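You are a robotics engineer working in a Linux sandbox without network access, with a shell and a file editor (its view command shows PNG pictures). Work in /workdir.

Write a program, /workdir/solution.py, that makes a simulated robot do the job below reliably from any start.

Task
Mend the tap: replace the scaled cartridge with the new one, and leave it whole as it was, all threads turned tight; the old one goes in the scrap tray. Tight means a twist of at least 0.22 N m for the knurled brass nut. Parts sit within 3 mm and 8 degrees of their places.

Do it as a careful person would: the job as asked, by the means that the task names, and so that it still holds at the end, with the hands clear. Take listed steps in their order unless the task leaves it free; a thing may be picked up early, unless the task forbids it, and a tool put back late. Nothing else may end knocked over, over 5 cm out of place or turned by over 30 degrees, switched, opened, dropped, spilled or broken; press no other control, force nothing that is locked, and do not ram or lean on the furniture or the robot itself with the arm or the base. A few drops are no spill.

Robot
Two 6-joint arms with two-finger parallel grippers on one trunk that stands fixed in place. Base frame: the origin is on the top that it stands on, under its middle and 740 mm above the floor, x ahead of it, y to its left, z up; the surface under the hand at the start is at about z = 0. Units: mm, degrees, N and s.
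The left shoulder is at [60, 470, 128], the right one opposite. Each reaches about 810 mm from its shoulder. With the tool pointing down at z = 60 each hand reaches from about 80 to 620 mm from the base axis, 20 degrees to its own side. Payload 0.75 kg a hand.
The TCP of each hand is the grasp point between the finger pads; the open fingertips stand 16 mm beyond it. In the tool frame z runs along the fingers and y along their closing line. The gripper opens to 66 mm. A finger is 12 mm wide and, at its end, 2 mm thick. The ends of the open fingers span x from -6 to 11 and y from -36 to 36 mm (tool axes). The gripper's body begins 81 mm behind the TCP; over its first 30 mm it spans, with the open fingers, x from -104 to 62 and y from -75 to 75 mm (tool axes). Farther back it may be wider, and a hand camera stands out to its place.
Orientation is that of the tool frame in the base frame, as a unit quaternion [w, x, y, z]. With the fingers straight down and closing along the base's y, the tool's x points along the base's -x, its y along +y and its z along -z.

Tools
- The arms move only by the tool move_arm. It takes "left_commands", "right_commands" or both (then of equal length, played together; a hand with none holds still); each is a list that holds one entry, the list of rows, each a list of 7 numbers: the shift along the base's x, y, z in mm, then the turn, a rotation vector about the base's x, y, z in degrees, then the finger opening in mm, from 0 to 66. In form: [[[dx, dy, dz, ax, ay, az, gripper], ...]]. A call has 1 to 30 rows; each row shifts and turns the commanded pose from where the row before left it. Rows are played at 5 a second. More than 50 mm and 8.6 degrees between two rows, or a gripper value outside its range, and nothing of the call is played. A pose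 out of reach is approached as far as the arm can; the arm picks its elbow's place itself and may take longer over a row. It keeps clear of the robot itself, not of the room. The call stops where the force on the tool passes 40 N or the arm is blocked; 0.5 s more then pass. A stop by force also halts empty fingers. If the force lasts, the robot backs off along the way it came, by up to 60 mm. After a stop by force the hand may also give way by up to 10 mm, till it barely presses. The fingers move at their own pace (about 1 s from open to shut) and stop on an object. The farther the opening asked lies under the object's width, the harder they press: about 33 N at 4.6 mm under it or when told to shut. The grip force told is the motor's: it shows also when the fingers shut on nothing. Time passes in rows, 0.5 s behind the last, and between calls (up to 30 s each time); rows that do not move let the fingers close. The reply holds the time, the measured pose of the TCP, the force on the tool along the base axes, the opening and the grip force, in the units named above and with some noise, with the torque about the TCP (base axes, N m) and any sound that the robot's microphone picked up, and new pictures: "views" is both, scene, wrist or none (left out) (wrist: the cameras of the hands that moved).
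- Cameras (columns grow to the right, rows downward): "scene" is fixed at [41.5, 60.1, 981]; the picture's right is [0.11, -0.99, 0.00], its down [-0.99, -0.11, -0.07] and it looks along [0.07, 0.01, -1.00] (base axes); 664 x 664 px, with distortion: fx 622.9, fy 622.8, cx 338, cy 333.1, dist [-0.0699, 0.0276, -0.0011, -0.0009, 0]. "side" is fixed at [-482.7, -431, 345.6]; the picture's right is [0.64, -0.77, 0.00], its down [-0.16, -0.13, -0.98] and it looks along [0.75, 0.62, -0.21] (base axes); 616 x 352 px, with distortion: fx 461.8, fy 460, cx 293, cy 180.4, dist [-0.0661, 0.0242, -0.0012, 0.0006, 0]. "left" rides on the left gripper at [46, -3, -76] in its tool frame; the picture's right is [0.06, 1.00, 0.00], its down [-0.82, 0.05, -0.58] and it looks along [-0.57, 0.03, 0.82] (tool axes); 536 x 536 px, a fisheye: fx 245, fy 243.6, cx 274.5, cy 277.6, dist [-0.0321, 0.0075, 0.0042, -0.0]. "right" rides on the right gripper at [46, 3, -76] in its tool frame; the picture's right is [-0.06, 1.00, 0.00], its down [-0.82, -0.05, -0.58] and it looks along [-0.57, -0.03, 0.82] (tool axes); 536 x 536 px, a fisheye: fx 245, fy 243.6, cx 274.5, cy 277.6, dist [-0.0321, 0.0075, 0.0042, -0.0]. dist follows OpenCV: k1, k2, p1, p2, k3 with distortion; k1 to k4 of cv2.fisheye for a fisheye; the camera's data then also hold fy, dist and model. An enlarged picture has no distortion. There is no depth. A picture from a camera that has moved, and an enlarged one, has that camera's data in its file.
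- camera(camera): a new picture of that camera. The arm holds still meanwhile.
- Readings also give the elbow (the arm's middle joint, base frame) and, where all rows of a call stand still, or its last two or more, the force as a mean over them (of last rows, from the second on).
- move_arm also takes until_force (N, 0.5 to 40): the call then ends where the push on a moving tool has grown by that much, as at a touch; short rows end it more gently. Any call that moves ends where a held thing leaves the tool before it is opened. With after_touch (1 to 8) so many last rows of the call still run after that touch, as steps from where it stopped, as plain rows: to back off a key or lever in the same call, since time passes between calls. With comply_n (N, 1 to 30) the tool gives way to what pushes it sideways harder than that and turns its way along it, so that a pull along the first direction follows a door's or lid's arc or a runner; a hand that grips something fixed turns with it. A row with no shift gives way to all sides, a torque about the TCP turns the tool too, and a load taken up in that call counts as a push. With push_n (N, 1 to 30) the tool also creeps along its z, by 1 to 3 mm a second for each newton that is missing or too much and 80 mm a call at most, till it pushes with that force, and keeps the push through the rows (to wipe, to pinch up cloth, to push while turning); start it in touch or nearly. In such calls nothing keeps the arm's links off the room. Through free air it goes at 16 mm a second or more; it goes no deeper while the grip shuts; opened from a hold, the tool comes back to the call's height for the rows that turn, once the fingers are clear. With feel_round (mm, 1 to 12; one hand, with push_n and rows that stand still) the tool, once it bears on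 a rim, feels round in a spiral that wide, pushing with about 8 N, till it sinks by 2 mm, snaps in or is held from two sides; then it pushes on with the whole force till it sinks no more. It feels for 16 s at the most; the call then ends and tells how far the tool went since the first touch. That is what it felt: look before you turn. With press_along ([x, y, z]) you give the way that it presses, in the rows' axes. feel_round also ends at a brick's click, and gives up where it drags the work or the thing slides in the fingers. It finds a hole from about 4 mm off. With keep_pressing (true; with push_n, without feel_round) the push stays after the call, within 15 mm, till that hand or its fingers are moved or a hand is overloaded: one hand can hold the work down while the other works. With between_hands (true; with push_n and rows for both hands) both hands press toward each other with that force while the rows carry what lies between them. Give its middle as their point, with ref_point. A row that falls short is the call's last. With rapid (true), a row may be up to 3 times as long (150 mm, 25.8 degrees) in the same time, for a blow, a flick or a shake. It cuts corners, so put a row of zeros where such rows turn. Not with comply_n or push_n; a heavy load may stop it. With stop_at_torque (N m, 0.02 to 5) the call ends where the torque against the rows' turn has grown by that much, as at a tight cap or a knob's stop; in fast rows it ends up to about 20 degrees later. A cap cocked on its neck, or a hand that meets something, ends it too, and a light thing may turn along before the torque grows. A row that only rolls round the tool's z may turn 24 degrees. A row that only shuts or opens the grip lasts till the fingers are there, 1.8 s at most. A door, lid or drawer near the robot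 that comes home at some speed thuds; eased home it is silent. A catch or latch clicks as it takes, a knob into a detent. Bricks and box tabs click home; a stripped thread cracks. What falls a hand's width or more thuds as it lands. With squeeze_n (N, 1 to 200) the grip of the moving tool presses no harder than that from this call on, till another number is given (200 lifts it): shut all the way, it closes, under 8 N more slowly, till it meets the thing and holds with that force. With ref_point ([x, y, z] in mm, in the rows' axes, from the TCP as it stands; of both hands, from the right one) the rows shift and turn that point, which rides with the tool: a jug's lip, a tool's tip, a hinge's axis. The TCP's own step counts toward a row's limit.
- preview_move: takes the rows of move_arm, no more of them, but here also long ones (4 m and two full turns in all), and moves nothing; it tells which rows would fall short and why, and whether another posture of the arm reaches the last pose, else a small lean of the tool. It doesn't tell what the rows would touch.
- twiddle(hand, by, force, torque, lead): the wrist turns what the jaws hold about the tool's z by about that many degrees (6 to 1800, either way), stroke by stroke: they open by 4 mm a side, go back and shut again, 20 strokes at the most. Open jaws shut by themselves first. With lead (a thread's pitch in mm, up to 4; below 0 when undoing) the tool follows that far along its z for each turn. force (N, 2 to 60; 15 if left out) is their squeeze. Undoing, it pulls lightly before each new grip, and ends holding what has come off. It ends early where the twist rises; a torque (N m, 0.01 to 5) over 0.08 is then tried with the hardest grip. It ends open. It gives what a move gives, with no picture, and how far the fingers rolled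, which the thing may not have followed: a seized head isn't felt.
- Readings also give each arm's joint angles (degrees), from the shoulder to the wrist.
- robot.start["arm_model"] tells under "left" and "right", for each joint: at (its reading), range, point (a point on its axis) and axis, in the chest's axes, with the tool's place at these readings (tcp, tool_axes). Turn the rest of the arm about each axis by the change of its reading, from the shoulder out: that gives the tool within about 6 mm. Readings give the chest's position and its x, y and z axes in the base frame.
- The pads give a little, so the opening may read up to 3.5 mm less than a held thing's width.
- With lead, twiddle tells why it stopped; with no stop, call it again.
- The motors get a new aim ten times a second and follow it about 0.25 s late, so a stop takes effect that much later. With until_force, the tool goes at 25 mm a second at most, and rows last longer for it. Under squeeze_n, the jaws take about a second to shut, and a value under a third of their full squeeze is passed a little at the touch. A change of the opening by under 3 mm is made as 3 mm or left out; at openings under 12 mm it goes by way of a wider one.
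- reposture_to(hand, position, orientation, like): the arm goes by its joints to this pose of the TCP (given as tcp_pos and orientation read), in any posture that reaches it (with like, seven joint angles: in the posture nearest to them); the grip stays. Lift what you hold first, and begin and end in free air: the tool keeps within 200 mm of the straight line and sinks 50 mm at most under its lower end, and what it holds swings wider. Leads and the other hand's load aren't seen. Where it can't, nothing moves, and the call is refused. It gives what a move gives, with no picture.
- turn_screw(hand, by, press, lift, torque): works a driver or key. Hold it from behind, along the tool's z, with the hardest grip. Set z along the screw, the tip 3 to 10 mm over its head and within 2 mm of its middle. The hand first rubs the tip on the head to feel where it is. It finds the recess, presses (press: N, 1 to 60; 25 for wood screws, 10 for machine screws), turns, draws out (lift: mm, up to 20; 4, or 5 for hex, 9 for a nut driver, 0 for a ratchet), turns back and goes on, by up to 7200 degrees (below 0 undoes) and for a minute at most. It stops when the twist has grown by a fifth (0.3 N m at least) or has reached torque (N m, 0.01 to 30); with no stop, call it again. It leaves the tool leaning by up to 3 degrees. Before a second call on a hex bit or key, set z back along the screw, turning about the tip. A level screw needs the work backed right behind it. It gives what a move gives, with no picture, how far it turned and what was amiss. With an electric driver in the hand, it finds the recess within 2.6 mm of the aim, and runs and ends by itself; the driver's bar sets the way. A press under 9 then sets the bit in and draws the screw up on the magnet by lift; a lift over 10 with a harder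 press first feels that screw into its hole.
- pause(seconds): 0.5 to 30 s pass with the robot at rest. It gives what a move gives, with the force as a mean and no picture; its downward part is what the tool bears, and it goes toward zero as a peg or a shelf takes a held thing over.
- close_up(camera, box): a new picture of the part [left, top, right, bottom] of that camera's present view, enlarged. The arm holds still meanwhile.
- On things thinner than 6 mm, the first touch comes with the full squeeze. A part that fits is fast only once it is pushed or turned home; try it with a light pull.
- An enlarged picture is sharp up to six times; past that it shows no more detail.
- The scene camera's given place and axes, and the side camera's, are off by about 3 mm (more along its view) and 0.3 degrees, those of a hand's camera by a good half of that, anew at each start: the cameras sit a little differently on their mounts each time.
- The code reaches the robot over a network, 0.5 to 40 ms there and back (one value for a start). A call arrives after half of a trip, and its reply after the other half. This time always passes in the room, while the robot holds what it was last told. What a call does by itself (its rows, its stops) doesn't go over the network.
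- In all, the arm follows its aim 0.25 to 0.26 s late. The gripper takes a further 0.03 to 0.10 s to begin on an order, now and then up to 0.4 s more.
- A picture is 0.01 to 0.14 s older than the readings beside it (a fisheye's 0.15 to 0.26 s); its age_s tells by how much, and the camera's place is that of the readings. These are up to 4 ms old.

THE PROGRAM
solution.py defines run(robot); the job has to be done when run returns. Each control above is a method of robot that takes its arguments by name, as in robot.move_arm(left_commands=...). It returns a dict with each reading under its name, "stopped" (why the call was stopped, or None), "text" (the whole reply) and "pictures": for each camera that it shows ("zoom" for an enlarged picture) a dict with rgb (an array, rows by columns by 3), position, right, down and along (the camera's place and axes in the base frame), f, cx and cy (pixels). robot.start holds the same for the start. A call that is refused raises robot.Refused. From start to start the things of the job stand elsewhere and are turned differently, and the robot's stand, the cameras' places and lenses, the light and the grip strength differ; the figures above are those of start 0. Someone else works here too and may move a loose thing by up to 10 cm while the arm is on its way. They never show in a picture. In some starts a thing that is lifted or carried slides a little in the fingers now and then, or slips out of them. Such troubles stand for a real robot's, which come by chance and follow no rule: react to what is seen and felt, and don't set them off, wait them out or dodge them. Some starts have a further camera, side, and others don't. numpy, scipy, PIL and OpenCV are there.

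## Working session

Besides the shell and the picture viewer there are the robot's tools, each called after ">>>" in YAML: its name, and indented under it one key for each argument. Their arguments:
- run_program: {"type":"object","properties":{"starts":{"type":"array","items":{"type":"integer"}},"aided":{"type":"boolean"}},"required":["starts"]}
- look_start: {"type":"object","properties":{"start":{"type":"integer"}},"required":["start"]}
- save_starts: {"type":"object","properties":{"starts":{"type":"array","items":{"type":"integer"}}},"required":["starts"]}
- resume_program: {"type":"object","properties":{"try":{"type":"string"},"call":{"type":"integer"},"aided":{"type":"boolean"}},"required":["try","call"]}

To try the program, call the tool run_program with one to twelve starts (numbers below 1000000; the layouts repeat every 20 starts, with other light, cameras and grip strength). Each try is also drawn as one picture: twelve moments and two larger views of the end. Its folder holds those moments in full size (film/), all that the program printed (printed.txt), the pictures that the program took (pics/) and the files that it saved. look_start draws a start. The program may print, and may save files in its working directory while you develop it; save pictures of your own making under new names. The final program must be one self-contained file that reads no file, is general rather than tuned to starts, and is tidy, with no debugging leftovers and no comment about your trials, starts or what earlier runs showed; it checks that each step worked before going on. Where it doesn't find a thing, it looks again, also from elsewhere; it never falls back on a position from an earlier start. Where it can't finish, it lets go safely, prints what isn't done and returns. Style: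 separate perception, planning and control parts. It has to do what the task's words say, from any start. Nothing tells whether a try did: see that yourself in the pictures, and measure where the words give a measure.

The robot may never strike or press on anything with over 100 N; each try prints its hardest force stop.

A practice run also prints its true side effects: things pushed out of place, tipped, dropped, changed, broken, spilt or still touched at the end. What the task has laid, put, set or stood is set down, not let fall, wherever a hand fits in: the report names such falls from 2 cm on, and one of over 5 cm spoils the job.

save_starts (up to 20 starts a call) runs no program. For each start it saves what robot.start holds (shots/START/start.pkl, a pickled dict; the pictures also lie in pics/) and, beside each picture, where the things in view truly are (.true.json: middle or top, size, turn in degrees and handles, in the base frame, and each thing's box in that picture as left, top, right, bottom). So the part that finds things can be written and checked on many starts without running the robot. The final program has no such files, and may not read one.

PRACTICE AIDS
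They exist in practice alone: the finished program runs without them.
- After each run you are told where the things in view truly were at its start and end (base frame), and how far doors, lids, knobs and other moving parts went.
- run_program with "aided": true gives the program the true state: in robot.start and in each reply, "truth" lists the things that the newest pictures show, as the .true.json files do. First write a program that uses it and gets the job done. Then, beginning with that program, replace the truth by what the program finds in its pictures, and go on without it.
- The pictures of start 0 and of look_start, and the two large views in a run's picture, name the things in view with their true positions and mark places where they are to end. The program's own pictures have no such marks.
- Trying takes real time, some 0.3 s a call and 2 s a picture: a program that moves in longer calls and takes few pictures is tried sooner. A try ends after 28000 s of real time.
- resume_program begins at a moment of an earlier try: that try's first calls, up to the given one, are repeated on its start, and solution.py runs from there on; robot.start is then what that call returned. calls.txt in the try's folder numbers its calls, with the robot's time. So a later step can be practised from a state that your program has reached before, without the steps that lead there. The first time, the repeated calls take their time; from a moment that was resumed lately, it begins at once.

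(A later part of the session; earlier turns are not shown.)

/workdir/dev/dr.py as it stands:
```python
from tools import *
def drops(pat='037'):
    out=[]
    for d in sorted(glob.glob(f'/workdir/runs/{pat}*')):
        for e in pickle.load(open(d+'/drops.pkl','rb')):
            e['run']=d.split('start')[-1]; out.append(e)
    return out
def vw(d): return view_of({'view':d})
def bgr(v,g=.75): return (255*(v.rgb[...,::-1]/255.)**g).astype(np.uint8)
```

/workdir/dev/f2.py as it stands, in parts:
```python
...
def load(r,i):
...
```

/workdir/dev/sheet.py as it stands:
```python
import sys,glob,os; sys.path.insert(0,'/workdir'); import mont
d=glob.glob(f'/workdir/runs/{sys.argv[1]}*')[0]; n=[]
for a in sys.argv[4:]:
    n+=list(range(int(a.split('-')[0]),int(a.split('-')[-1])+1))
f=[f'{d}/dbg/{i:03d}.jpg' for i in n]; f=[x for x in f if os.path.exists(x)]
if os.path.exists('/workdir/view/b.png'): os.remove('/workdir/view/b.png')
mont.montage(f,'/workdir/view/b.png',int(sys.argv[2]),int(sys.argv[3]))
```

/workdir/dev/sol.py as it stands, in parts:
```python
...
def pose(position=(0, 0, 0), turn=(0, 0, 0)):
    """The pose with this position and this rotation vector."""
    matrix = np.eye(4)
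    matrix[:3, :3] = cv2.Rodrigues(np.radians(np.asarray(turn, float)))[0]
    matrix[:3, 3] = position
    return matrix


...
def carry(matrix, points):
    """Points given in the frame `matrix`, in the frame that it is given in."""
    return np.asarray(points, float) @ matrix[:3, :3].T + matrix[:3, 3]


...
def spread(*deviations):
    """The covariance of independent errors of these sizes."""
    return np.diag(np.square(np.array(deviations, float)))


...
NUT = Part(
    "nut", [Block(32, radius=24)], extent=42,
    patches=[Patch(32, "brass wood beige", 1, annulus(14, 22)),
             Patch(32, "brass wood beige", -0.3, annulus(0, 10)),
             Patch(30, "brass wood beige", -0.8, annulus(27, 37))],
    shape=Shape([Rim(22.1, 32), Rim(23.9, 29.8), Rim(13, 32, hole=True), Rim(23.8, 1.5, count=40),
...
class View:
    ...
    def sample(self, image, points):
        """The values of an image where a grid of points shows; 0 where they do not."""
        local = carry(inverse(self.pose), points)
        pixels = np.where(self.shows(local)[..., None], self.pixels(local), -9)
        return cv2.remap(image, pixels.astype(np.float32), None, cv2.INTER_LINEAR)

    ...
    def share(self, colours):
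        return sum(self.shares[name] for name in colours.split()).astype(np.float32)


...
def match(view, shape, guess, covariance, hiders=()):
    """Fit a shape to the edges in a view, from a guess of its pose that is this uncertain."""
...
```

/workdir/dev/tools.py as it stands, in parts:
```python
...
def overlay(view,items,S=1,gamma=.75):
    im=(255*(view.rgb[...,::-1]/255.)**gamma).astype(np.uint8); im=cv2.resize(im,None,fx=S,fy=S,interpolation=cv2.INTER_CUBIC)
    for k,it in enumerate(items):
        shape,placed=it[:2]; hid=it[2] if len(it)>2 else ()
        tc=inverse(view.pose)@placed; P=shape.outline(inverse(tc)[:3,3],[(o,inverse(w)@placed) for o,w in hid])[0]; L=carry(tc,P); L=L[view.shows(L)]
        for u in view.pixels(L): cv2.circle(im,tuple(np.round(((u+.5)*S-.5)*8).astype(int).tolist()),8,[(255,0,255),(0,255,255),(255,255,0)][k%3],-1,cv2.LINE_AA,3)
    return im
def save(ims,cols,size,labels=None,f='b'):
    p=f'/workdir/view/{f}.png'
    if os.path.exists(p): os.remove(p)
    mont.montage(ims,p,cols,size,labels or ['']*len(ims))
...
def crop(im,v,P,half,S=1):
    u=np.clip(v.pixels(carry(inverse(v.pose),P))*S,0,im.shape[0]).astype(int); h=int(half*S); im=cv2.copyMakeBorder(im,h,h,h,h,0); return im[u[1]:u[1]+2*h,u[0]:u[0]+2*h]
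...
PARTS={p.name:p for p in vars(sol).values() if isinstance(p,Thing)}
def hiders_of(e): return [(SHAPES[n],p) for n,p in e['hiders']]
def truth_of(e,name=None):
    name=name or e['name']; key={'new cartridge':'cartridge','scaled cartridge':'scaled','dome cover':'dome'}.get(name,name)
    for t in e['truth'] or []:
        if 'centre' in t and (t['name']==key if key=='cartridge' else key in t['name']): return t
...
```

```bash
cd /workdir; cat > dev/resc.sh <<'EOF'
#!/bin/bash
for d in /workdir/runs/$1*; do echo "== $(basename $d)"; grep -E "!! (like|swing|prev|forced|stopped)|^  [a-z]|^[ST]|thud" $d/log.txt | grep -v "torque grew" | sed -E 's/^ +//; s/!! //; s/likeness //; s/ +/ /g; s/\. /  /g' | cut -c1-150; done
EOF
chmod +x dev/resc.sh; dev/resc.sh 040
```

```text
== 040_start11
c49 forced drop of dome cover: the held thing left the tool
the left arm stopped: forced: the held thing left the tool
c219 t343 swing_in right [ 9.9 -95  35.8] y-60 lean20
c232 t366 swing_in right [ 81.1 -119.8 35.7] y-0 lean19 left0
the new cartridge stood awkwardly and has been moved
#64 t408 new cartridge at [ 84  -120  20.] s0.25 mid[ 81  -123  28.3] t1 true [79.0, -121.0] z0.0 y74.0 t0
#65 t429 new cartridge at [ 12  -80  20.] s-0.30 mid[-18  -48.2 40.1] t148 true [79.0, -121.0] z0.0 y74.0 t0
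c423 forced drop of dome cover: the held thing left the tool
the left arm stopped: forced: the held thing left the tool
#101 t740 dome cover at [ 16  -80  20.] s0.07 mid[ 16.8 -29.2 36.6] t105 true [57.0, 145.0] z0.0 y162.0 t0
#102 t776 dome cover at [171.1 49.8 100  ] s-0.12 mid[172.3 82  73.9] t58 true [57.0, 145.0] z0.0 y162.0 t0
#103 t799 dome cover at [ 89.3 110  20  ] s0.27 mid[ 55.5 145.2 32.3] t1 true [57.0, 145.0] z0.0 y162.0 t0
c492 forced drop of lever: the held thing left the tool
the left arm stopped: forced: the held thing left the tool
#113 t908 lever at [340  196  20.] s0.14 mid[331.8 196  17.9] t89 true [322.0, 214.0] z-11.0 y-81.0 t88
#114 t942 lever at [171.1 49.8 100  ] s0.00 mid[171.6 70.3 140.2] t25 true [322.0, 214.0] z-11.0 y-81.0 t88
#115 t978 lever at [215.2 92.5 20  ] s0.11 mid[184  70.8 23.9] t88 true [322.0, 214.0] z-11.0 y-81.0 t88
c513 t1009 swing_in left [337.1 188  27.4] y-158 lean20
c520 t1019.6 stopped in row 9 (left hand): the held thing left the tool; the commanded pose is now the measured one / None {}
the left arm stopped: stopped in row 9 (left hand): the held thing left the tool; the commanded pose is now the measured one
#117 t1046 lever at [328  216  20.] s0.27 mid[327  203.2 12.3] t172 true [327.0, 225.0] z-10.0 y-1.0 t174
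c536 t1084 swing_in left [319.4 193.3 28.5] y2 lean47
c548 t1112 swing_in left [285.4 177.5 26  ] y100 lean39 left101
#119 t1147 lever at [292  168  20.] s0.14 mid[280  163.2 18.9] t88 true [258.0, 156.0] z-11.0 y-4.0 t88
#120 t1182 lever at [212  64  20.] s0.09 mid[178.5 97.2 37  ] t51 true [258.0, 156.0] z-11.0 y-4.0 t88
#121 t1215 lever at [171.1 49.8 100  ] s0.08 mid[169.3 59.5 112.5] t18 true [258.0, 156.0] z-11.0 y-4.0 t88
#122 t1261 lever at [ 16  -80  20.] s0.03 mid[ 8  -36  32.5] t58 true [258.0, 156.0] z-11.0 y-4.0 t88
c583 t1305 swing_in left [288.6 166.8 28.7] y-80 lean19
c596 t1330 swing_in left [281.7 213.3 21.5] y-60 lean52 left18
#124 t1365 lever at [288  156  20.] s0.28 mid[291.8 162.8 11  ] t172 true [270.0, 153.0] z-10.0 y108.0 t174
c615 t1400 swing_in left [300.7 167  24.2] y109 lean34
c629 t1426 swing_in left [290.6 148.5 22.9] y100 lean39 left101
#126 t1461 lever at [296  156  20.] s0.16 mid[281.8 156.8 17.1] t90 true [258.0, 156.0] z-11.0 y-162.0 t88
#127 t1499 lever at [212  64  20.] s0.11 mid[183  80  20.] t59 true [258.0, 156.0] z-11.0 y-162.0 t88
#128 t1531 lever at [171.1 49.8 100  ] s0.00 mid[170.8 72.3 127.8] t7 true [258.0, 156.0] z-11.0 y-162.0 t88
c656 t1565 swing_in left [290.9 157.1 26.1] y94 lean31
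c670 t1593 swing_in left [270.3 168.2 22.3] y-80 lean46 left14
#130 t1629 lever at [296  156  20.] s0.17 mid[287.5 156.8 16.8] t3 true [309.0, 150.0] z0.0 y77.0 t0
#131 t1661 lever at [212  64  20.] s0.19 mid[182.8 71.5 32.4] t118 true [309.0, 150.0] z0.0 y77.0 t0
#132 t1691 lever at [171.1 49.8 100  ] s0.02 mid[164.1 68.8 120.8] t60 true [309.0, 150.0] z0.0 y77.0 t0
The tap is mended.
== 040_start2
c103 t163.5 stopped in row 5 (left hand): the held thing left the tool; the commanded pose is now the measured one / None {}
the left arm stopped: stopped in row 5 (left hand): the held thing left the tool; the commanded pose is now the measured one
c146 t228.6 None / thud {}
c147 forced drop of ring: the held thing left the tool
the left arm stopped: forced: the held thing left the tool
#47 t255 ring at [100  144  20.] s0.49 mid[100  143.2 3.6] t6 true [98.0, 141.0] z0.0 y-49.0 t180
c304 forced drop of nut: the held thing left the tool
the left arm stopped: forced: the held thing left the tool
#101 t503 nut at [344  244  20.] s0.35 mid[339  245.8 17.1] t2 true [340.0, 240.0] z0.0 y-56.0 t0
c442 forced drop of lever: the held thing left the tool
the left arm stopped: forced: the held thing left the tool
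#116 t751 lever at [160  164  20.] s0.25 mid[157.8 161.8 13.1] t5 true [158.0, 183.0] z0.0 y178.0 t0
#117 t783 lever at [272  53.7 100  ] s-0.01 mid[275.8 67.7 123.8] t10 true [158.0, 183.0] z0.0 y178.0 t0
The tap is mended.
== 040_start5
c23 t37.5 None / thud {}
c24 forced drop of lever: the held thing left the tool
the left arm stopped: forced: the held thing left the tool
#14 t63 lever at [92  20  20.] s0.13 mid[85.5 30  19.5] t8 true [62.0, 28.0] z-7.0 y-87.0 t6
#15 t99 lever at [271.4 101.6 100  ] s0.08 mid[271.1 109.1 108.8] t12 true [62.0, 28.0] z-7.0 y-87.0 t6
#16 t135 lever at [190  111.6 20  ] s-0.19 mid[258.5 135.8 11.6] t76 true [62.0, 28.0] z-7.0 y-87.0 t6
#17 t172 lever at [316  84  20.] s0.09 mid[284  113.8 41.7] t69 true [62.0, 28.0] z-7.0 y-87.0 t6
c52 t210 swing_in left [96.4 29.9 23.9] y154 lean14
c67 t237 swing_in left [110.2 115.8 22.7] y-0 lean13 left7
#21 t274 lever at [120  120  20.] s0.19 mid[111.8 124.2 21.9] t15 true [128.0, 138.0] z0.0 y127.0 t0
#22 t309 lever at [316  84  20.] s0.03 mid[286.2 121.2 21.4] t71 true [128.0, 138.0] z0.0 y127.0 t0
#23 t345 lever at [271.4 101.6 100  ] s0.04 mid[271.9 109.6 107.5] t19 true [128.0, 138.0] z0.0 y127.0 t0
c166 forced drop of nut: the held thing left the tool
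the left arm stopped: forced: the held thing left the tool
#35 t518 nut at [124  180  20.] s0.23 mid[118  174.8 16.4] t178 true [117.0, 174.0] z0.0 y125.0 t180
#36 t544 nut at [271.4 101.6 100  ] s0.26 mid[271.9 97.6 64.9] t12 true [117.0, 174.0] z0.0 y125.0 t180
c184 t567 swing_in left [117.1 178.2 21.1] y124 lean30
c197 t596 swing_in left [ 55.9 218.7 26.7] y-0 lean52 left98
#38 t625 nut at [ 60  212  20.] s0.14 mid[ 56.5 220.8 24.2] t100 true [54.0, 216.0] z1.0 y84.0 t90
#39 t646 nut at [316  88  20.] s0.43 mid[299.8 59  36.2] t47 true [54.0, 216.0] z1.0 y84.0 t90
c222 t664 swing_in left [300.2 58.4 43.8] y-31 lean15
the nut is not between the fingers as it should be
#41 t699 nut at [316  88  20.] s0.23 mid[289.8 64  26.2] t107 true [54.0, 216.0] z1.0 y84.0 t90
#42 t726 nut at [299.8 59  20  ] s0.25 mid[302  63.7 3.9] t86 true [54.0, 216.0] z1.0 y84.0 t90
c247 t752 swing_in left [285  56.8 39.9] y-86 lean27
the nut is not between the fingers as it should be
#51 t791 nut at [316  88  20.] s0.21 mid[290  62  19.2] t107 true [54.0, 216.0] z1.0 y84.0 t90
#52 t817 nut at [289.8 64  20  ] s0.18 mid[269.5 64  29.2] t106 true [54.0, 216.0] z1.0 y84.0 t90
c272 t817 swing_in left NONE
c283 t862 swing_in right [289  57.3 27.5] y-93 lean24
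the nut is not between the fingers as it should be
#66 t918 nut at [316  88  20.] s0.21 mid[290.8 63  24.9] t106 true [54.0, 216.0] z1.0 y84.0 t90
#67 t944 nut at [290  62  20.] s0.10 mid[298.2 63.2 22.7] t77 true [54.0, 216.0] z1.0 y84.0 t90
c311 t944 swing_in left NONE
c317 t982 swing_in right [289  55.8 38.5] y88 lean24
the nut is not between the fingers as it should be
#76 t1030 nut at [316  88  20.] s0.20 mid[291  62  18.5] t107 true [54.0, 216.0] z1.0 y84.0 t90
#77 t1056 nut at [290.8 63  20  ] s0.21 mid[262.2 63  24.5] t106 true [54.0, 216.0] z1.0 y84.0 t90
c342 t1056 swing_in left NONE
c347 t1092 swing_in right [259.5 55.7 38.8] y92 lean25
the nut is not between the fingers as it should be
#86 t1142 nut at [316  88  20.] s0.21 mid[291  62.8 21.9] t106 true [54.0, 216.0] z1.0 y84.0 t90
#87 t1169 nut at [262.2 63  20  ] s0.14 mid[244  66.5 13.6] t99 true [54.0, 216.0] z1.0 y84.0 t90
c374 t1169 swing_in left NONE
c378 t1201 swing_in right [289.7 56.5 29.3] y87 lean35
the nut is not between the fingers as it should be
#96 t1254 nut at [316  88  20.] s0.21 mid[294.2 60.8 13.9] t107 true [54.0, 216.0] z1.0 y84.0 t90
#97 t1281 nut at [291  62.8 20  ] s0.17 mid[297  70.5 15.9] t103 true [54.0, 216.0] z1.0 y84.0 t90
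#98 t1307 nut at [ 60  212  20.] s0.28 mid[ 56.2 216.2 22  ] t88 true [54.0, 216.0] z1.0 y84.0 t90
c415 t1334 swing_in left [ 57.5 218.3 25  ] y-180 lean38
c428 t1363 swing_in left [ 63.2 219.2 21.5] y20 lean39 left11
#100 t1405 nut at [ 68  216  20.] s0.34 mid[ 64  225  15.4] t2 true [64.0, 220.0] z0.0 y23.0 t0
c547 forced drop of ring: the held thing left the tool
the left arm stopped: forced: the held thing left the tool
#143 t1606 ring at [188  196  20.] s0.43 mid[186  205  6.] t4 true [186.0, 204.0] z0.0 y172.0 t0
The tap is mended.
== 040_start7
c44 forced drop of dome cover: the held thing left the tool
the left arm stopped: forced: the held thing left the tool
#20 t96 dome cover at [264  16  20.] s0.01 mid[240.5 34.5 25.6] t82 true [213.0, 14.0] z82.0 y-157.0 t29
#21 t124 dome cover at [220.8 2.5 100  ] s0.31 mid[213.6 18  123.6] t29 true [213.0, 14.0] z82.0 y-157.0 t29
c61 t148 swing_in left [211  21.5 134  ] y-66 lean9
c73 t171 swing_in left [281.2 200.8 41.7] y60 lean19 left1
#23 t205 dome cover at [280  196  20.] s0.28 mid[277.2 200.2 31.1] t1 true [275.0, 198.0] z0.0 y-32.0 t0
c138 t312.0 None / thud, thud {}
c138 forced drop of nut: the held thing left the tool
the left arm stopped: forced: the held thing left the tool
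#36 t351 nut at [256  -20  20.] s0.21 mid[230.5 -35.8 23.5] t106
#37 t385 nut at [220.8 2.5 100  ] s0.23 mid[219.8 3.7 61.9] t1
c168 t417 swing_in right [228.7 -43.1 37.5] y89 lean24
the nut is not between the fingers as it should be
#46 t473 nut at [256  -20  20.] s0.21 mid[229.2 -35.8 20.9] t106
#47 t506 nut at [252  48  20.] s0.22 mid[251.2 37.2 2.6] t84
c199 t506 swing_in right NONE
c199 t506 swing_in left NONE
no hand can get at the nut
#55 t552 nut at [256  -20  20.] s0.19 mid[229.8 -36.2 20.2] t106
#56 t581 nut at [229.2 -35.8 20  ] s0.18 mid[204.2 -35.8 22.9] t106
#57 t615 nut at [252  48  20.] s0.13 mid[244.7 16.8 30.9] t106
c221 t615 swing_in right NONE
c221 t615 swing_in left NONE
no hand can get at the nut
#65 t662 nut at [256  -20  20.] s0.20 mid[230  -36.2 20.2] t106
#66 t687 nut at [229.8 -36.2 20  ] s0.18 mid[204  -36.5 21.2] t106
c238 t687 swing_in right NONE
c238 t687 swing_in left NONE
no hand can get at the nut
#74 t737 nut at [256  -20  20.] s0.12 mid[238.5 -35.8 22.5] t107
#75 t765 nut at [230  -36.2 20  ] s0.16 mid[204.5 -35.5 22.9] t106
#76 t798 nut at [252  48  20.] s0.21 mid[250.8 36.7 3.9] t85
c265 t828 swing_in right [202.2 -42.8 36.8] y91 lean24
the nut is not between the fingers as it should be
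#85 t879 nut at [256  -20  20.] s0.15 mid[239  -35.8 22.2] t106
#86 t902 nut at [204.5 -35.5 20  ] s0.25 mid[236.2 -42.5 19  ] t86
c291 t902 swing_in right NONE
c291 t902 swing_in left NONE
no hand can get at the nut
#94 t960 nut at [256  -20  20.] s0.15 mid[245.3 -25  22.9] t103
#95 t991 nut at [252  48  20.] s0.16 mid[243.2 14  36.9] t106
#96 t1017 nut at [220.8 2.5 100  ] s0.24 mid[223.6 1.5 66.2] t13
#97 t1042 nut at [304  232  20.] s-0.28 mid[305.2 232  13.6] t91
#98 t1065 nut at [328  560  20.] s-0.34 mid[304  578.5 25.9] t88
#100 t1104 nut at [248  -68  20.] s0.19 mid[220.8 -39.8 3.9] t102
#102 t1149 nut at [204  -44  20.] s0.22 mid[231  -45  35.6] t84
c342 t1172 swing_in right [226.9 -50.3 49.9] y88 lean18
the nut is not between the fingers as it should be
Stopped: it went wrong again and again  Not done: take off the nut; take off the ring; put the scaled cartridge into the scrap tray; fit the new cartr
```

```bash
cd /workdir/dev; cat > like1.py <<'EOF'
from dr import *
CEN={'lever':(0,32,18.5)}
def samples(pats):
    out=[]
    for pat in pats:
      for d in sorted(glob.glob(f'/workdir/runs/{pat}*')):
        for e in pickle.load(open(d+'/log.pkl','rb')):
            if e['kind']=='likeness':
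                part=PARTS[e['name']]; t=truth_of(e); e['id']=f"{d.split('/')[-1][1:3]}.{d.split('start')[-1]}#{e['n']}"
                e['good']=t is not None and np.linalg.norm(carry(e['pose'],CEN.get(part.name,(0,0,part.height/2)))-t['centre'])<14
                e['t']=t; out.append(e)
    return out
if __name__=='__main__':
    S=samples(['038','040']); ims=[]; lab=[]
    for e in S:
        if e['score']<.07: continue
        part=PARTS[e['name']]; V=[vw(d) for d in e['views']]; hid=hiders_of(e); P=e['pose']
        C=pose(part.middle); M=[match(v,part.contour,P,spread(2.5,2.5,2.5,4,4,4),hid) for v in V]
        col=[v.sample(v.share('brass' if part is NUT else part.patches[0].colours),carry(P,part.body)[None]).mean() for v in V]
        print(e['id'],e['name'][:4],'GOOD' if e['good'] else '-   ',f"{e['score']:.2f} sup {M[0].support:.2f} {M[1].support:.2f} col {col[0]:.2f} {col[1]:.2f}")
        ims.append(crop(overlay(V[0],[(part.contour,P,hid)]),V[0],carry(P,part.middle),150)); lab.append(e['id']+('+' if e['good'] else ''))
    save(ims[:40],8,220,lab[:40])
EOF
python like1.py
```

```text
38.2#33 ring GOOD 0.48 sup 0.85 0.84 col 0.98 0.99
38.5#14 leve GOOD 0.24 sup 0.59 0.61 col 0.60 0.58
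38.5#15 leve -    0.07 sup 0.45 0.41 col 0.45 0.42
38.7#21 dome -    0.12 sup 0.84 0.42 col 0.55 0.48
38.7#23 dome GOOD 0.30 sup 0.70 0.66 col 0.63 0.53
40.11#64 new  GOOD 0.25 sup 0.63 0.63 col 0.84 0.82
40.11#101 dome -    0.07 sup 0.42 0.37 col 0.64 0.53
40.11#103 dome GOOD 0.27 sup 0.73 0.73 col 0.56 0.49
40.11#113 leve GOOD 0.14 sup 0.57 0.61 col 0.85 0.73
40.11#115 leve -    0.11 sup 0.42 0.00 col 0.42 0.83
40.11#117 leve GOOD 0.27 sup 0.66 0.69 col 0.65 0.61
40.11#119 leve GOOD 0.14 sup 0.47 0.44 col 0.77 0.83
40.11#120 leve -    0.09 sup 0.00 0.46 col 0.76 0.60
40.11#121 leve -    0.08 sup 0.63 0.40 col 0.58 0.42
40.11#124 leve GOOD 0.28 sup 0.75 0.70 col 0.62 0.64
40.11#126 leve GOOD 0.16 sup 0.66 0.51 col 0.77 0.78
40.11#127 leve -    0.11 sup 0.00 0.33 col 0.80 0.35
40.11#130 leve GOOD 0.17 sup 0.50 0.51 col 0.89 0.86
40.11#131 leve -    0.19 sup 0.00 0.51 col 0.60 0.33
40.2#47 ring GOOD 0.49 sup 0.82 0.85 col 1.00 1.00
40.2#101 nut GOOD 0.35 sup 0.56 0.61 col 0.82 0.83
40.2#116 leve GOOD 0.25 sup 0.56 0.57 col 0.92 0.85
40.5#14 leve GOOD 0.13 sup 0.48 0.49 col 0.88 0.82
40.5#15 leve -    0.08 sup 0.39 0.37 col 0.48 0.37
40.5#17 leve -    0.09 sup 0.00 0.42 col 0.49 0.10
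40.5#21 leve GOOD 0.19 sup 0.55 0.47 col 0.87 0.75
40.5#35 nut GOOD 0.23 sup 0.81 0.76 col 0.69 0.84
40.5#36 nut -    0.26 sup 0.53 0.61 col 0.41 0.38
40.5#38 nut GOOD 0.14 sup 0.50 0.53 col 0.84 0.88
40.5#39 nut -    0.43 sup 0.00 0.00 col 0.00 0.45
40.5#41 nut -    0.23 sup 0.52 0.48 col 0.00 0.01
40.5#42 nut -    0.25 sup 0.29 0.62 col 0.02 0.00
40.5#51 nut -    0.21 sup 0.51 0.69 col 0.00 0.00
40.5#52 nut -    0.18 sup 0.56 0.24 col 0.01 0.02
40.5#66 nut -    0.21 sup 0.75 0.48 col 0.00 0.00
40.5#67 nut -    0.10 sup 0.41 0.34 col 0.00 0.00
40.5#76 nut -    0.20 sup 0.52 0.43 col 0.00 0.00
40.5#77 nut -    0.21 sup 0.55 0.28 col 0.01 0.00
40.5#86 nut -    0.21 sup 0.52 0.68 col 0.00 0.00
40.5#87 nut -    0.14 sup 0.53 0.71 col 0.07 0.00
40.5#96 nut -    0.21 sup 0.49 0.48 col 0.00 0.00
40.5#97 nut -    0.17 sup 0.75 0.33 col 0.00 0.00
40.5#98 nut GOOD 0.28 sup 0.69 0.68 col 0.74 0.97
40.5#100 nut GOOD 0.34 sup 0.47 0.55 col 0.73 0.88
40.5#143 ring GOOD 0.43 sup 0.73 0.78 col 0.99 0.99
40.7#21 dome GOOD 0.31 sup 0.67 0.70 col 0.62 0.62
40.7#23 dome GOOD 0.28 sup 0.70 0.69 col 0.63 0.56
40.7#36 nut -    0.21 sup 0.22 0.79 col 0.00 0.01
40.7#37 nut -    0.23 sup 0.58 0.61 col 0.44 0.48
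40.7#46 nut -    0.21 sup 0.20 0.79 col 0.00 0.01
40.7#47 nut -    0.22 sup 0.71 0.56 col 0.00 0.08
40.7#55 nut -    0.19 sup 0.20 0.80 col 0.00 0.01
40.7#56 nut -    0.18 sup 0.26 0.74 col 0.00 0.02
40.7#57 nut -    0.13 sup 0.31 0.92 col 0.19 0.06
40.7#65 nut -    0.20 sup 0.18 0.78 col 0.00 0.01
40.7#66 nut -    0.18 sup 0.26 0.74 col 0.00 0.02
40.7#74 nut -    0.12 sup 0.20 0.76 col 0.00 0.00
40.7#75 nut -    0.16 sup 0.27 0.49 col 0.00 0.02
40.7#76 nut -    0.21 sup 0.59 0.50 col 0.00 0.07
40.7#85 nut -    0.15 sup 0.31 0.75 col 0.00 0.00
40.7#86 nut -    0.25 sup 0.50 0.43 col 0.00 0.00
40.7#94 nut -    0.15 sup 0.29 0.75 col 0.00 0.06
40.7#95 nut -    0.16 sup 0.33 0.92 col 0.18 0.10
40.7#96 nut -    0.24 sup 0.53 0.56 col 0.43 0.26
40.7#100 nut -    0.19 sup 0.61 0.30 col 0.00 0.00
40.7#102 nut -    0.22 sup 0.46 0.65 col 0.00 0.00
```

View /workdir/view/b.png

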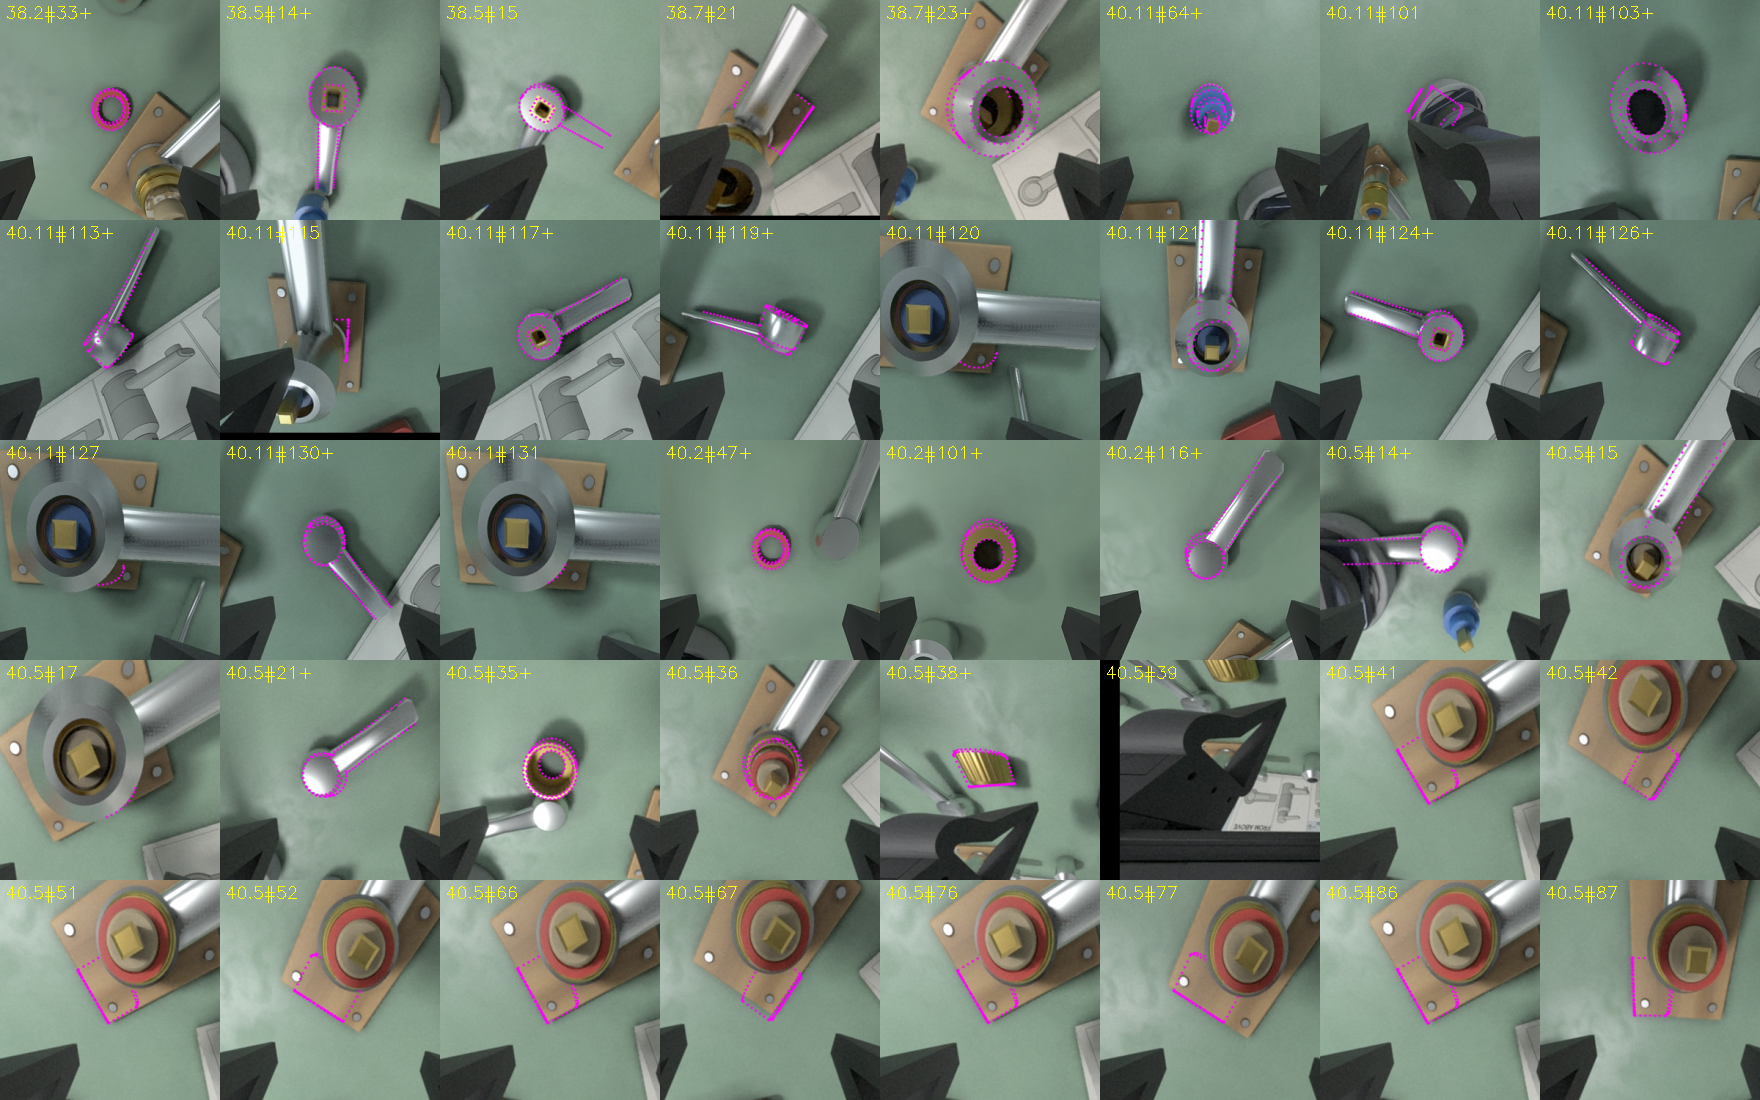

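```bash
cd /workdir; awk '/^c19[5-9] |^c2[0-2][0-9] /' runs/040_start5/trace.txt | cut -c1-210; cd dev; python - <<'EOF'
from like1 import *
for e in samples(['040_start5']):
    if e['n'] in(38,39):
        for d in e['views']: print(e['n'],d['joints'],d['pose'][:3,3],d['pose'][:3,2])
EOF
```

```text
c195 t593.3 l n4 [-7.6 -0.4  0.   0.6  0.3 14.8] w0  -> [-41.6 218.8 123.5] F[ 1.1  2.8 -2.3] Mz-0.02 o45.5  
c197 t595.9 l n10 [ 99.1   7.7  -7.5   2.4 -52.5   0.3] w0  -> [ 53.3 223.6 119.9] F[0.4 0.2 1.1] Mz-0.04 o45.5  
c198 t598.6 l n11 [  3.9   0.2 -81.4  -0.2  -0.7   0.6] w0  -> [ 57.1 223.3  38.7] F[-0.8 -0.7  0.4] Mz0.01 o45.5  
c199 t600.8 l n8 [0. 0. 0. 0. 0. 0.] w0 {'push_n': 3, 'press_along': [0, 0, -1]} -> [ 56.8 222.8  29.6] F[-0.6  0.2  1.8] Mz-0.01 o45.5  
c200 t602.9 l n8 [0. 0. 0. 0. 0. 0.] w0 {'push_n': 3, 'press_along': [0, 0, -1]} -> [ 57.7 222.9  25.4] F[-1.6 -0.8  3.2] Mz0.01 o45.5  
c201 t605.0 l n8 [0. 0. 0. 0. 0. 0.] w0 {'push_n': 3, 'press_along': [0, 0, -1]} -> [ 57.9 222.8  25.4] F[-1.   0.4  4.2] Mz0.02 o45.5  
c202 t606.5 l n5 [0. 0. 0. 0. 0. 0.] w0 {'push_n': 10, 'press_along': [0, 0, -1]} -> [ 58.  222.5  24.9] F[-2.5  0.   7.6] Mz0.01 o45.5  
c203 t608.1 l n5 [0. 0. 0. 0. 0. 0.] w0 {'push_n': 1, 'press_along': [0, 0, -1]} -> [ 58.1 222.5  25. ] F[-1.1 -0.9  1.5] Mz0.0 o45.5  
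c204 t608.8 l n1 [0.  0.  2.5 0.  0.  0. ] w0  -> [ 58.1 223.3  25. ] F[-1.7 -2.3 -3.4] Mz-0.04 o45.5  
c205 t610.1 l n2 [0. 0. 0. 0. 0. 0.] w66  -> [ 58.4 224.3  25.5] F[-0.8 -0.9 -2.1] Mz-0.04 o65.7  
c206 t613.1 l n12 [ -2.8  -3.6 101.2  -1.    1.4  -0.7] w66  -> [ 56.8 222.4 123. ] F[ 0.7  0.5 -3.3] Mz0.03 o65.7  
c207 t615.6 l n10 [-94.8  -1.5   5.1  -1.6  51.8  -1.4] w66  -> [-40.2 217.7 131.3] F[-1.2 -3.9  0.9] Mz0.04 o65.7  
c208 t619.4 l n30 [293.1 233.1  18.4  -0.6  -4.8  -0. ] w66  -> [ 63.4 299.8  33.8] F[-0.5 -3.3 -0.6] Mz0.05 o65.7  
c209 t622.1 l n11 [ 18.7  18.1 170.4   0.3   1.   -1. ] w66  -> [ 82.4 318.5 199.3] F[-0.6  0.6 -2.2] Mz-0.03 o65.7  
c211 t624.6 l n28 [ -28.1 -108.9  -39.6   -2.4   -3.7  -90.5] w66  -> [ 80.8 318.8  77.8] F[ 0.2 -0.6  1.9] Mz0.03 o65.7  
c213 t625.4 l n16 [ -25.6 -106.4   82.1    1.1    1.2   29.8] w66  -> [ 80.8 318.8  77.5] F[-1.4 -1.4  1.5] Mz0.07 o65.7  
c215 t643.3 l n23 [ 237.9 -228.2   83.7   -0.7   -2.1  -30.8] w66  -> [ 81.5 319.1  76.1] F[ 0.8 -0.3  1.7] Mz0.0 o65.7  
c217 t644.2 l n30 [ 194.4 -187.8   90.8   -2.4   -6.5 -148.3] w66  -> [ 81.5 319.2  76.1] F[1.4 0.2 1.2] Mz-0.04 o65.7  
c218 t646.1 l n7 [ 42.  -41.1  -5.6  -0.4  -1.3 -32.5] w66  -> [119.2 281.7  68.7] F[-1.8  2.7  0.6] Mz0.05 o65.7  
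c220 t662.5 l n23 [ 175.4 -252.   129.2   -1.5    0.2   -0.6] w66  -> [293.6  25.3 191.7] F[-4.3  7.1 -3.5] Mz0.0 o65.7  
c222 t664.1 l n5 [ 3.3 30.8  2.1 15.2 -2.8  0. ] w66  -> [300.7  57.1 195.7] F[-4.   9.  -3.7] Mz-0.04 o65.7  
c224 t666.6 l n9 [  -1.6   -0.6 -102.1    0.2    0.2    1.1] w66  -> [299.8  55.9  96.6] F[0.8 0.  1.8] Mz-0.09 o65.7  
c225 t667.7 l n3 [ 1.7  2.4 -7.  -0.2 -0.1  0.3] w66  -> [298.9  57.8  88.1] F[ 0.4 -0.7  1.2] Mz-0.02 o65.7  
c226 t669.7 l n7 [  1.1   0.4 -40.    0.5   0.2   0.7] w66  -> [298.9  58.   50.3] F[ 0.4 -0.1  3.5] Mz-0.06 o65.7  
c227 t671.0 l n4 [ 0.6  0.3 -8.4  0.5  0.1  0.1] w66  -> [299.7  58.5  42.1] F[-0.1 -0.6  1.3] Mz0.03 o65.7  
c228 t672.7 l n2 [0. 0. 0. 0. 0. 0.] w0  -> [299.2  59.6  39.7] F[-2.9  3.5  1. ] Mz-0.06 o0.0  
c229 t673.6 l n2 [0. 0. 0. 0. 0. 0.] w0  -> [299.3  59.7  39.7] F[-1.7  3.4  0.6] Mz-0.03 o0.0  
38 [ 79.59 -34.03 150.19   2.12  63.35  81.1 ] [ 38.95 317.19 154.53] [ 0.58  0.03 -0.82]
38 [ 79.59 -34.01 150.23   2.12  63.25  81.1 ] [ 38.94 317.19 154.23] [ 0.58  0.03 -0.82]
39 [ 79.71 -33.96 150.52   1.81  62.9   81.3 ] [ 39.15 317.78 152.55] [ 0.58  0.03 -0.81]
39 [ 71.47 -21.4  143.78   1.06  58.26  41.07] [ 81.5  304.1  145.09] [ 0.51 -0.26 -0.82]
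```

```bash
cd /workdir/dev; python - <<'EOF'
from tools import *
R=pickle.load(open('/workdir/runs/040_start5/replies.pkl','rb'))
for c in (207,208,209,211,215): print(c,R[c][1]['text'][:420].split('time:')[0],'|',R[c][1]['stopped'],[k for k in R[c][1] if not k.startswith(('left','right'))]);
import collections
for d in sorted(glob.glob('/workdir/runs/03[145]*')+glob.glob('/workdir/runs/040*')):
    R=pickle.load(open(d+'/replies.pkl','rb'))
    print(d[-11:],[(i) for i,(n,r) in enumerate(R) if n=='move_arm' and 'short' in r['text']])
EOF
```

```text
207  | None ['stopped', 'text', 'time', 'chest position', 'chest axes', 'truth', 'pictures']
208  | None ['stopped', 'text', 'time', 'chest position', 'chest axes', 'truth', 'pictures']
209  | None ['stopped', 'text', 'time', 'chest position', 'chest axes', 'truth', 'pictures']
211  | None ['stopped', 'text', 'time', 'chest position', 'chest axes', 'truth', 'pictures']
215  | None ['stopped', 'text', 'time', 'chest position', 'chest axes', 'truth', 'pictures']
/031_start0 []
/031_start1 []
/031_start2 []
/031_start3 []
/031_start5 []
/031_start6 []
034_start10 []
034_start11 []
034_start12 []
034_start13 []
/034_start6 []
/034_start7 []
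/034_start8 []
/034_start9 []
035_start11 [197, 198, 199, 200, 201, 202, 203, 204, 205, 206, 207, 208, 209, 210, 211, 212, 213, 214, 215, 216, 217, 218, 219, 220, 221]
035_start14 []
035_start15 []
035_start16 []
035_start17 []
035_start18 []
035_start19 []
035_start20 []
035_start21 []
035_start22 []
035_start23 []
035_start24 []
040_start11 []
/040_start2 []
/040_start5 [208, 211, 213, 215, 217]
/040_start7 []
```

```bash
cd /workdir/dev; python - <<'EOF'
from tools import *
R=pickle.load(open('/workdir/runs/040_start5/replies.pkl','rb'))
for c in (208,211,215): print(c,[l[:330] for l in R[c][1]['text'].split('\n') if 'short' in l])
R=pickle.load(open('/workdir/runs/035_start11/replies.pkl','rb'))
for c in (197,200): print(c,[l[:330] for l in R[c][1]['text'].split('\n') if 'short' in l])
print(R[c][1]['text'][:1200])
EOF
```

```text
208 ["left hand out of reach, approached as far as the arm can: row 16 (row 16: the arm would meet the robot's body; short by 8.0 mm and 0.0 degrees)"]
211 ["left hand out of reach, approached as far as the arm can: row 6 (row 6: the arm would meet the robot's body; short by 7.0 mm and 0.0 degrees)"]
215 ["left hand out of reach, approached as far as the arm can: row 1 (row 1: the arm would meet the robot's body; short by 25.0 mm and 1.0 degrees)"]
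197 ["right hand out of reach, approached as far as the arm can: row 2 (row 2: the arm would meet the robot's body; short by 2.0 mm and 6.0 degrees)"]
200 ["right hand out of reach, approached as far as the arm can: row 1 (row 1: the arm would meet the robot's body; short by 2.0 mm and 4.0 degrees)"]
time: 303.3
left_tcp_pos: [271.4, 471.0, 330.4]
left_orientation: [0.013, -0.011, 1.0, 0.007]
left_wrist_force: [-0.3, 0.2, -0.2]
left_wrist_torque: [0.0, -0.02, 0.03]
left_opening: 28.2
left_finger_force: 0.0
left_joint angles: [0.5, -25.4, 0.0, 94.8, -0.9, 109.1, 1.5]
left_elbow: [-15.0, 471.1, 425.1]
right_tcp_pos: [8.6, -96.1, 120.1]
right_orientation: [0.023, 0.739, -0.674, 0.0]
right_wrist_force: [0.0, 3.2, 0.0]
right_wrist_torque: [0.0, 0.03, -0.05]
right_opening: 32.0
right_finger_force: 0.0
right_joint angles: [96.7, 7.8, 0.0, 101.2, 2.1, 72.8, 0.8]
right_elbow: [48.2, -371.1, 417.1]
right hand out of reach, approached as far as the arm can: row 1 (row 1: the arm would meet the robot's body; short by 2.0 mm and 4.0 degrees)
right joints allow a turn about the tool's z of: [170.0, 0.0]
chest position: [-0.1, 0.1, 128.0]
chest axes: [[1.0, 0.0, 0.0], [0.0, 1.0, 0.0], [0.0, 0.0, 1.0]]
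```

```bash
cd /workdir; awk '/^c5(8[3-9]|9[0-9]) |^c60[0-8] |^c51[3-9] |^c52[01] /' runs/040_start11/trace.txt | cut -c1-190; grep -E "^   #(116|118|123|125|129) " runs/040_start11/log.txt | cut -c1-200; python dev/sheet.py 040_start11 4 420 116 118 123 124 125 129 130 119
```

```text
c513 t1009.4 l n5 [ 26.   26.7  -7.4  15.3 -13.9  -1. ] w60  -> [339.2 188.4 127. ] F[0.7 0.4 1.3] Mz-0.08 o59.5  
c515 t1011.3 l n6 [ -1.2  -3.6 -53.2   0.2   0.2  -0.1] w60  -> [337.5 183.5  74.2] F[ 1.2 -0.4  2.3] Mz-0.02 o59.5  
c516 t1012.4 l n3 [ 0.6  0.1  1.4 -1.  -1.  -0.3] w60  -> [337.6 184.4  70.2] F[ 2.4 -3.2  0.1] Mz0.0 o59.5  
c517 t1014.4 l n7 [ -0.2  -0.  -44.2   0.6   0.4   0. ] w60  -> [337.2 184.5  32.5] F[ 0.8 -0.2  1.5] Mz0.04 o59.5  
c518 t1015.7 l n4 [ 1.5  2.4 -8.3 -0.   0.2  0.7] w60  -> [337.1 184.1  25.1] F[ 0.6 -1.   3.1] Mz0.0 o59.5  
c519 t1017.0 l n2 [0. 0. 0. 0. 0. 0.] w0  -> [337.1 185.   23.8] F[ 1.2 -2.7  4.1] Mz0.05 o38.7  
c520 t1019.6 l n15 [  0.5  -0.2 111.7  -1.3  -1.    0.2] w0  -> [336.1 188.6  85. ] F[ 0.  -0.2 -0.3] Mz-0.04 o0.0 stopped in row 9 (left hand): the held thing left the tool; the commanded p
c521 t1020.6 l n2 [0. 0. 0. 0. 0. 0.] w0  -> [336.1 188.6  85. ] F[-0.4  0.5 -1.1] Mz-0.03 o0.0  
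c583 t1304.9 l n5 [-16.5  32.5  -0.9  16.8   7.7  -0.6] w60  -> [291.5 164.2 128.5] F[-3.7  5.4 -1.1] Mz0.08 o60.5  
c585 t1306.8 l n6 [ -2.2   0.1 -52.9   0.3   0.3  -0. ] w60  -> [291.3 162.7  78.9] F[ 0.8 -0.7  1.4] Mz-0.1 o60.5  
c586 t1307.9 l n3 [-1.5  0.4 -5.6  0.6  0.2  0.6] w60  -> [289.6 162.1  73.3] F[-0.2 -0.3  1.4] Mz-0.05 o60.5  
c587 t1309.8 l n7 [  1.5   2.2 -38.9   0.1   0.3   0.3] w60  -> [288.8 161.5  35.9] F[ 1.  -1.   0.8] Mz-0.05 o60.5  
c588 t1311.0 l n3 [ 1.6  1.2  3.7 -0.4 -0.4 -0.1] w60  -> [288.8 162.8  34. ] F[ 2.6 -3.5  0.4] Mz0.03 o60.5  
c589 t1312.3 l n4 [ -0.5   2.1 -13.6   0.6   0.6  -0.2] w60  -> [288.9 164.4  25.2] F[-0.3 -0.2  1.5] Mz0.05 o60.5  
c590 t1314.1 l n2 [0. 0. 0. 0. 0. 0.] w0  -> [288.8 164.7  24.9] F[ 0.4 -2.7  5.6] Mz0.0 o38.7  
c591 t1317.7 l n15 [  0.3  -0.7 108.5  -1.1  -0.8   0.2] w0  -> [288.4 167.6 119. ] F[ 0.4 -0.5 -3.7] Mz0.05 o36.8  
c592 t1323.1 l n3 [-0.2  0.4  8.4  0.  -0.   0. ] w0  -> [288.1 168.5 127.3] F[ 0.4  0.6 -5. ] Mz0.06 o36.8  
c593 t1324.7 l n5 [ 17.4 -35.   -0.7 -17.8  -8.6   0.8] w0  -> [306.4 129.5 131.4] F[ 4.1 -6.3 -0.9] Mz-0.01 o36.8  
c594 t1327.2 l n10 [-70.3 164.3  -8.   -0.5   0.4  20.3] w0  -> [238.3 294.  130.1] F[ 3.1 -2.8  0.3] Mz-0.04 o36.5  
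c596 t1329.9 l n10 [ 44.1 -81.1  -4.1 -43.7 -24.5  -1.5] w0  -> [280.2 212.5 128.3] F[ 0.  -1.   0.9] Mz0.01 o36.5  
c597 t1332.6 l n11 [ -0.7  -3.6 -91.    0.    0.3  -0.5] w0  -> [281.1 210.8  39.1] F[ 1.  -1.5  2. ] Mz0.02 o36.5  
c598 t1334.8 l n8 [0. 0. 0. 0. 0. 0.] w0 {'push_n': 3, 'press_along': [0, 0, -1]} -> [280.8 210.4  25.1] F[ 0.5 -1.3  2.6] Mz0.03 o36.5  
c599 t1336.9 l n8 [0. 0. 0. 0. 0. 0.] w0 {'push_n': 3, 'press_along': [0, 0, -1]} -> [281.6 209.2  21.1] F[ 0.4 -1.5  2.3] Mz-0.03 o36.5  
c600 t1339.0 l n8 [0. 0. 0. 0. 0. 0.] w0 {'push_n': 3, 'press_along': [0, 0, -1]} -> [282. 209.  21.] F[0.2 0.5 3.7] Mz-0.02 o36.5  
c601 t1340.5 l n5 [0. 0. 0. 0. 0. 0.] w0 {'push_n': 10, 'press_along': [0, 0, -1]} -> [283.2 207.8  20.2] F[-1.1  1.2  8.5] Mz0.0 o36.5  
c602 t1342.1 l n5 [0. 0. 0. 0. 0. 0.] w0 {'push_n': 1, 'press_along': [0, 0, -1]} -> [282.1 209.1  20.3] F[ 0.  -0.5  4.3] Mz-0.01 o36.5  
c603 t1342.8 l n1 [0.  0.  2.5 0.  0.  0. ] w0  -> [281.6 209.5  20.4] F[ 1.7 -2.2  1. ] Mz0.02 o36.5  
c604 t1344.1 l n2 [0. 0. 0. 0. 0. 0.] w56  -> [281.4 211.2  18.3] F[ 1.7 -1.5 -0.8] Mz-0.09 o56.3  
c605 t1347.3 l n13 [  0.7   0.8 115.5  -0.2  -0.8   0.2] w56  -> [280.5 214.7 126.7] F[ 0.   0.4 -2.7] Mz0.04 o56.3  
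c606 t1349.9 l n10 [-44.3  79.4  -6.5  45.1  25.5   1.1] w56  -> [236.9 295.3 124.9] F[-2.3  3.  -2.2] Mz-0.02 o56.3  
c607 t1354.9 l n22 [ 31.4 180.9 197.1  -0.7   0.3  61.2] w56  -> [267.9 472.3 323.7] F[-2.5  0.2 -3.9] Mz-0.02 o56.3  
   #116 t1009 match lever s0.66 [349.6 194.3  14.3] y23.3 t87.9 d[-4.3  0.6  0.9  1.   0.7  1.7] true [322.0, 214.0] z-11.0 y-81.0 t88
   #118 t1084 match lever s0.61 [324.3 190.2  27.6] y0.6 t171.3 d[ 1.1 -3.3  0.4  0.6 -0.8  1. ] true [327.0, 225.0] z-10.0 y-1.0 t174
   #123 t1305 match lever s0.55 [284.5 180.1  16.7] y100.7 t88.0 d[-2.9  1.4  0.9  0.6 -0.   0. ] true [258.0, 156.0] z-11.0 y-4.0 t88
   #125 t1400 match lever s0.78 [300.3 164.9  31.4] y108.0 t173.7 d[-1.4  1.7 -4.4  1.9  1.2  0.9] true [270.0, 153.0] z-10.0 y108.0 t174
   #129 t1565 match lever s0.52 [290.6 141.   11.5] y94.8 t90.3 d[ 6.7  1.8  0.5 -0.4  0.2 -0.9] true [258.0, 156.0] z-11.0 y-162.0 t88
```

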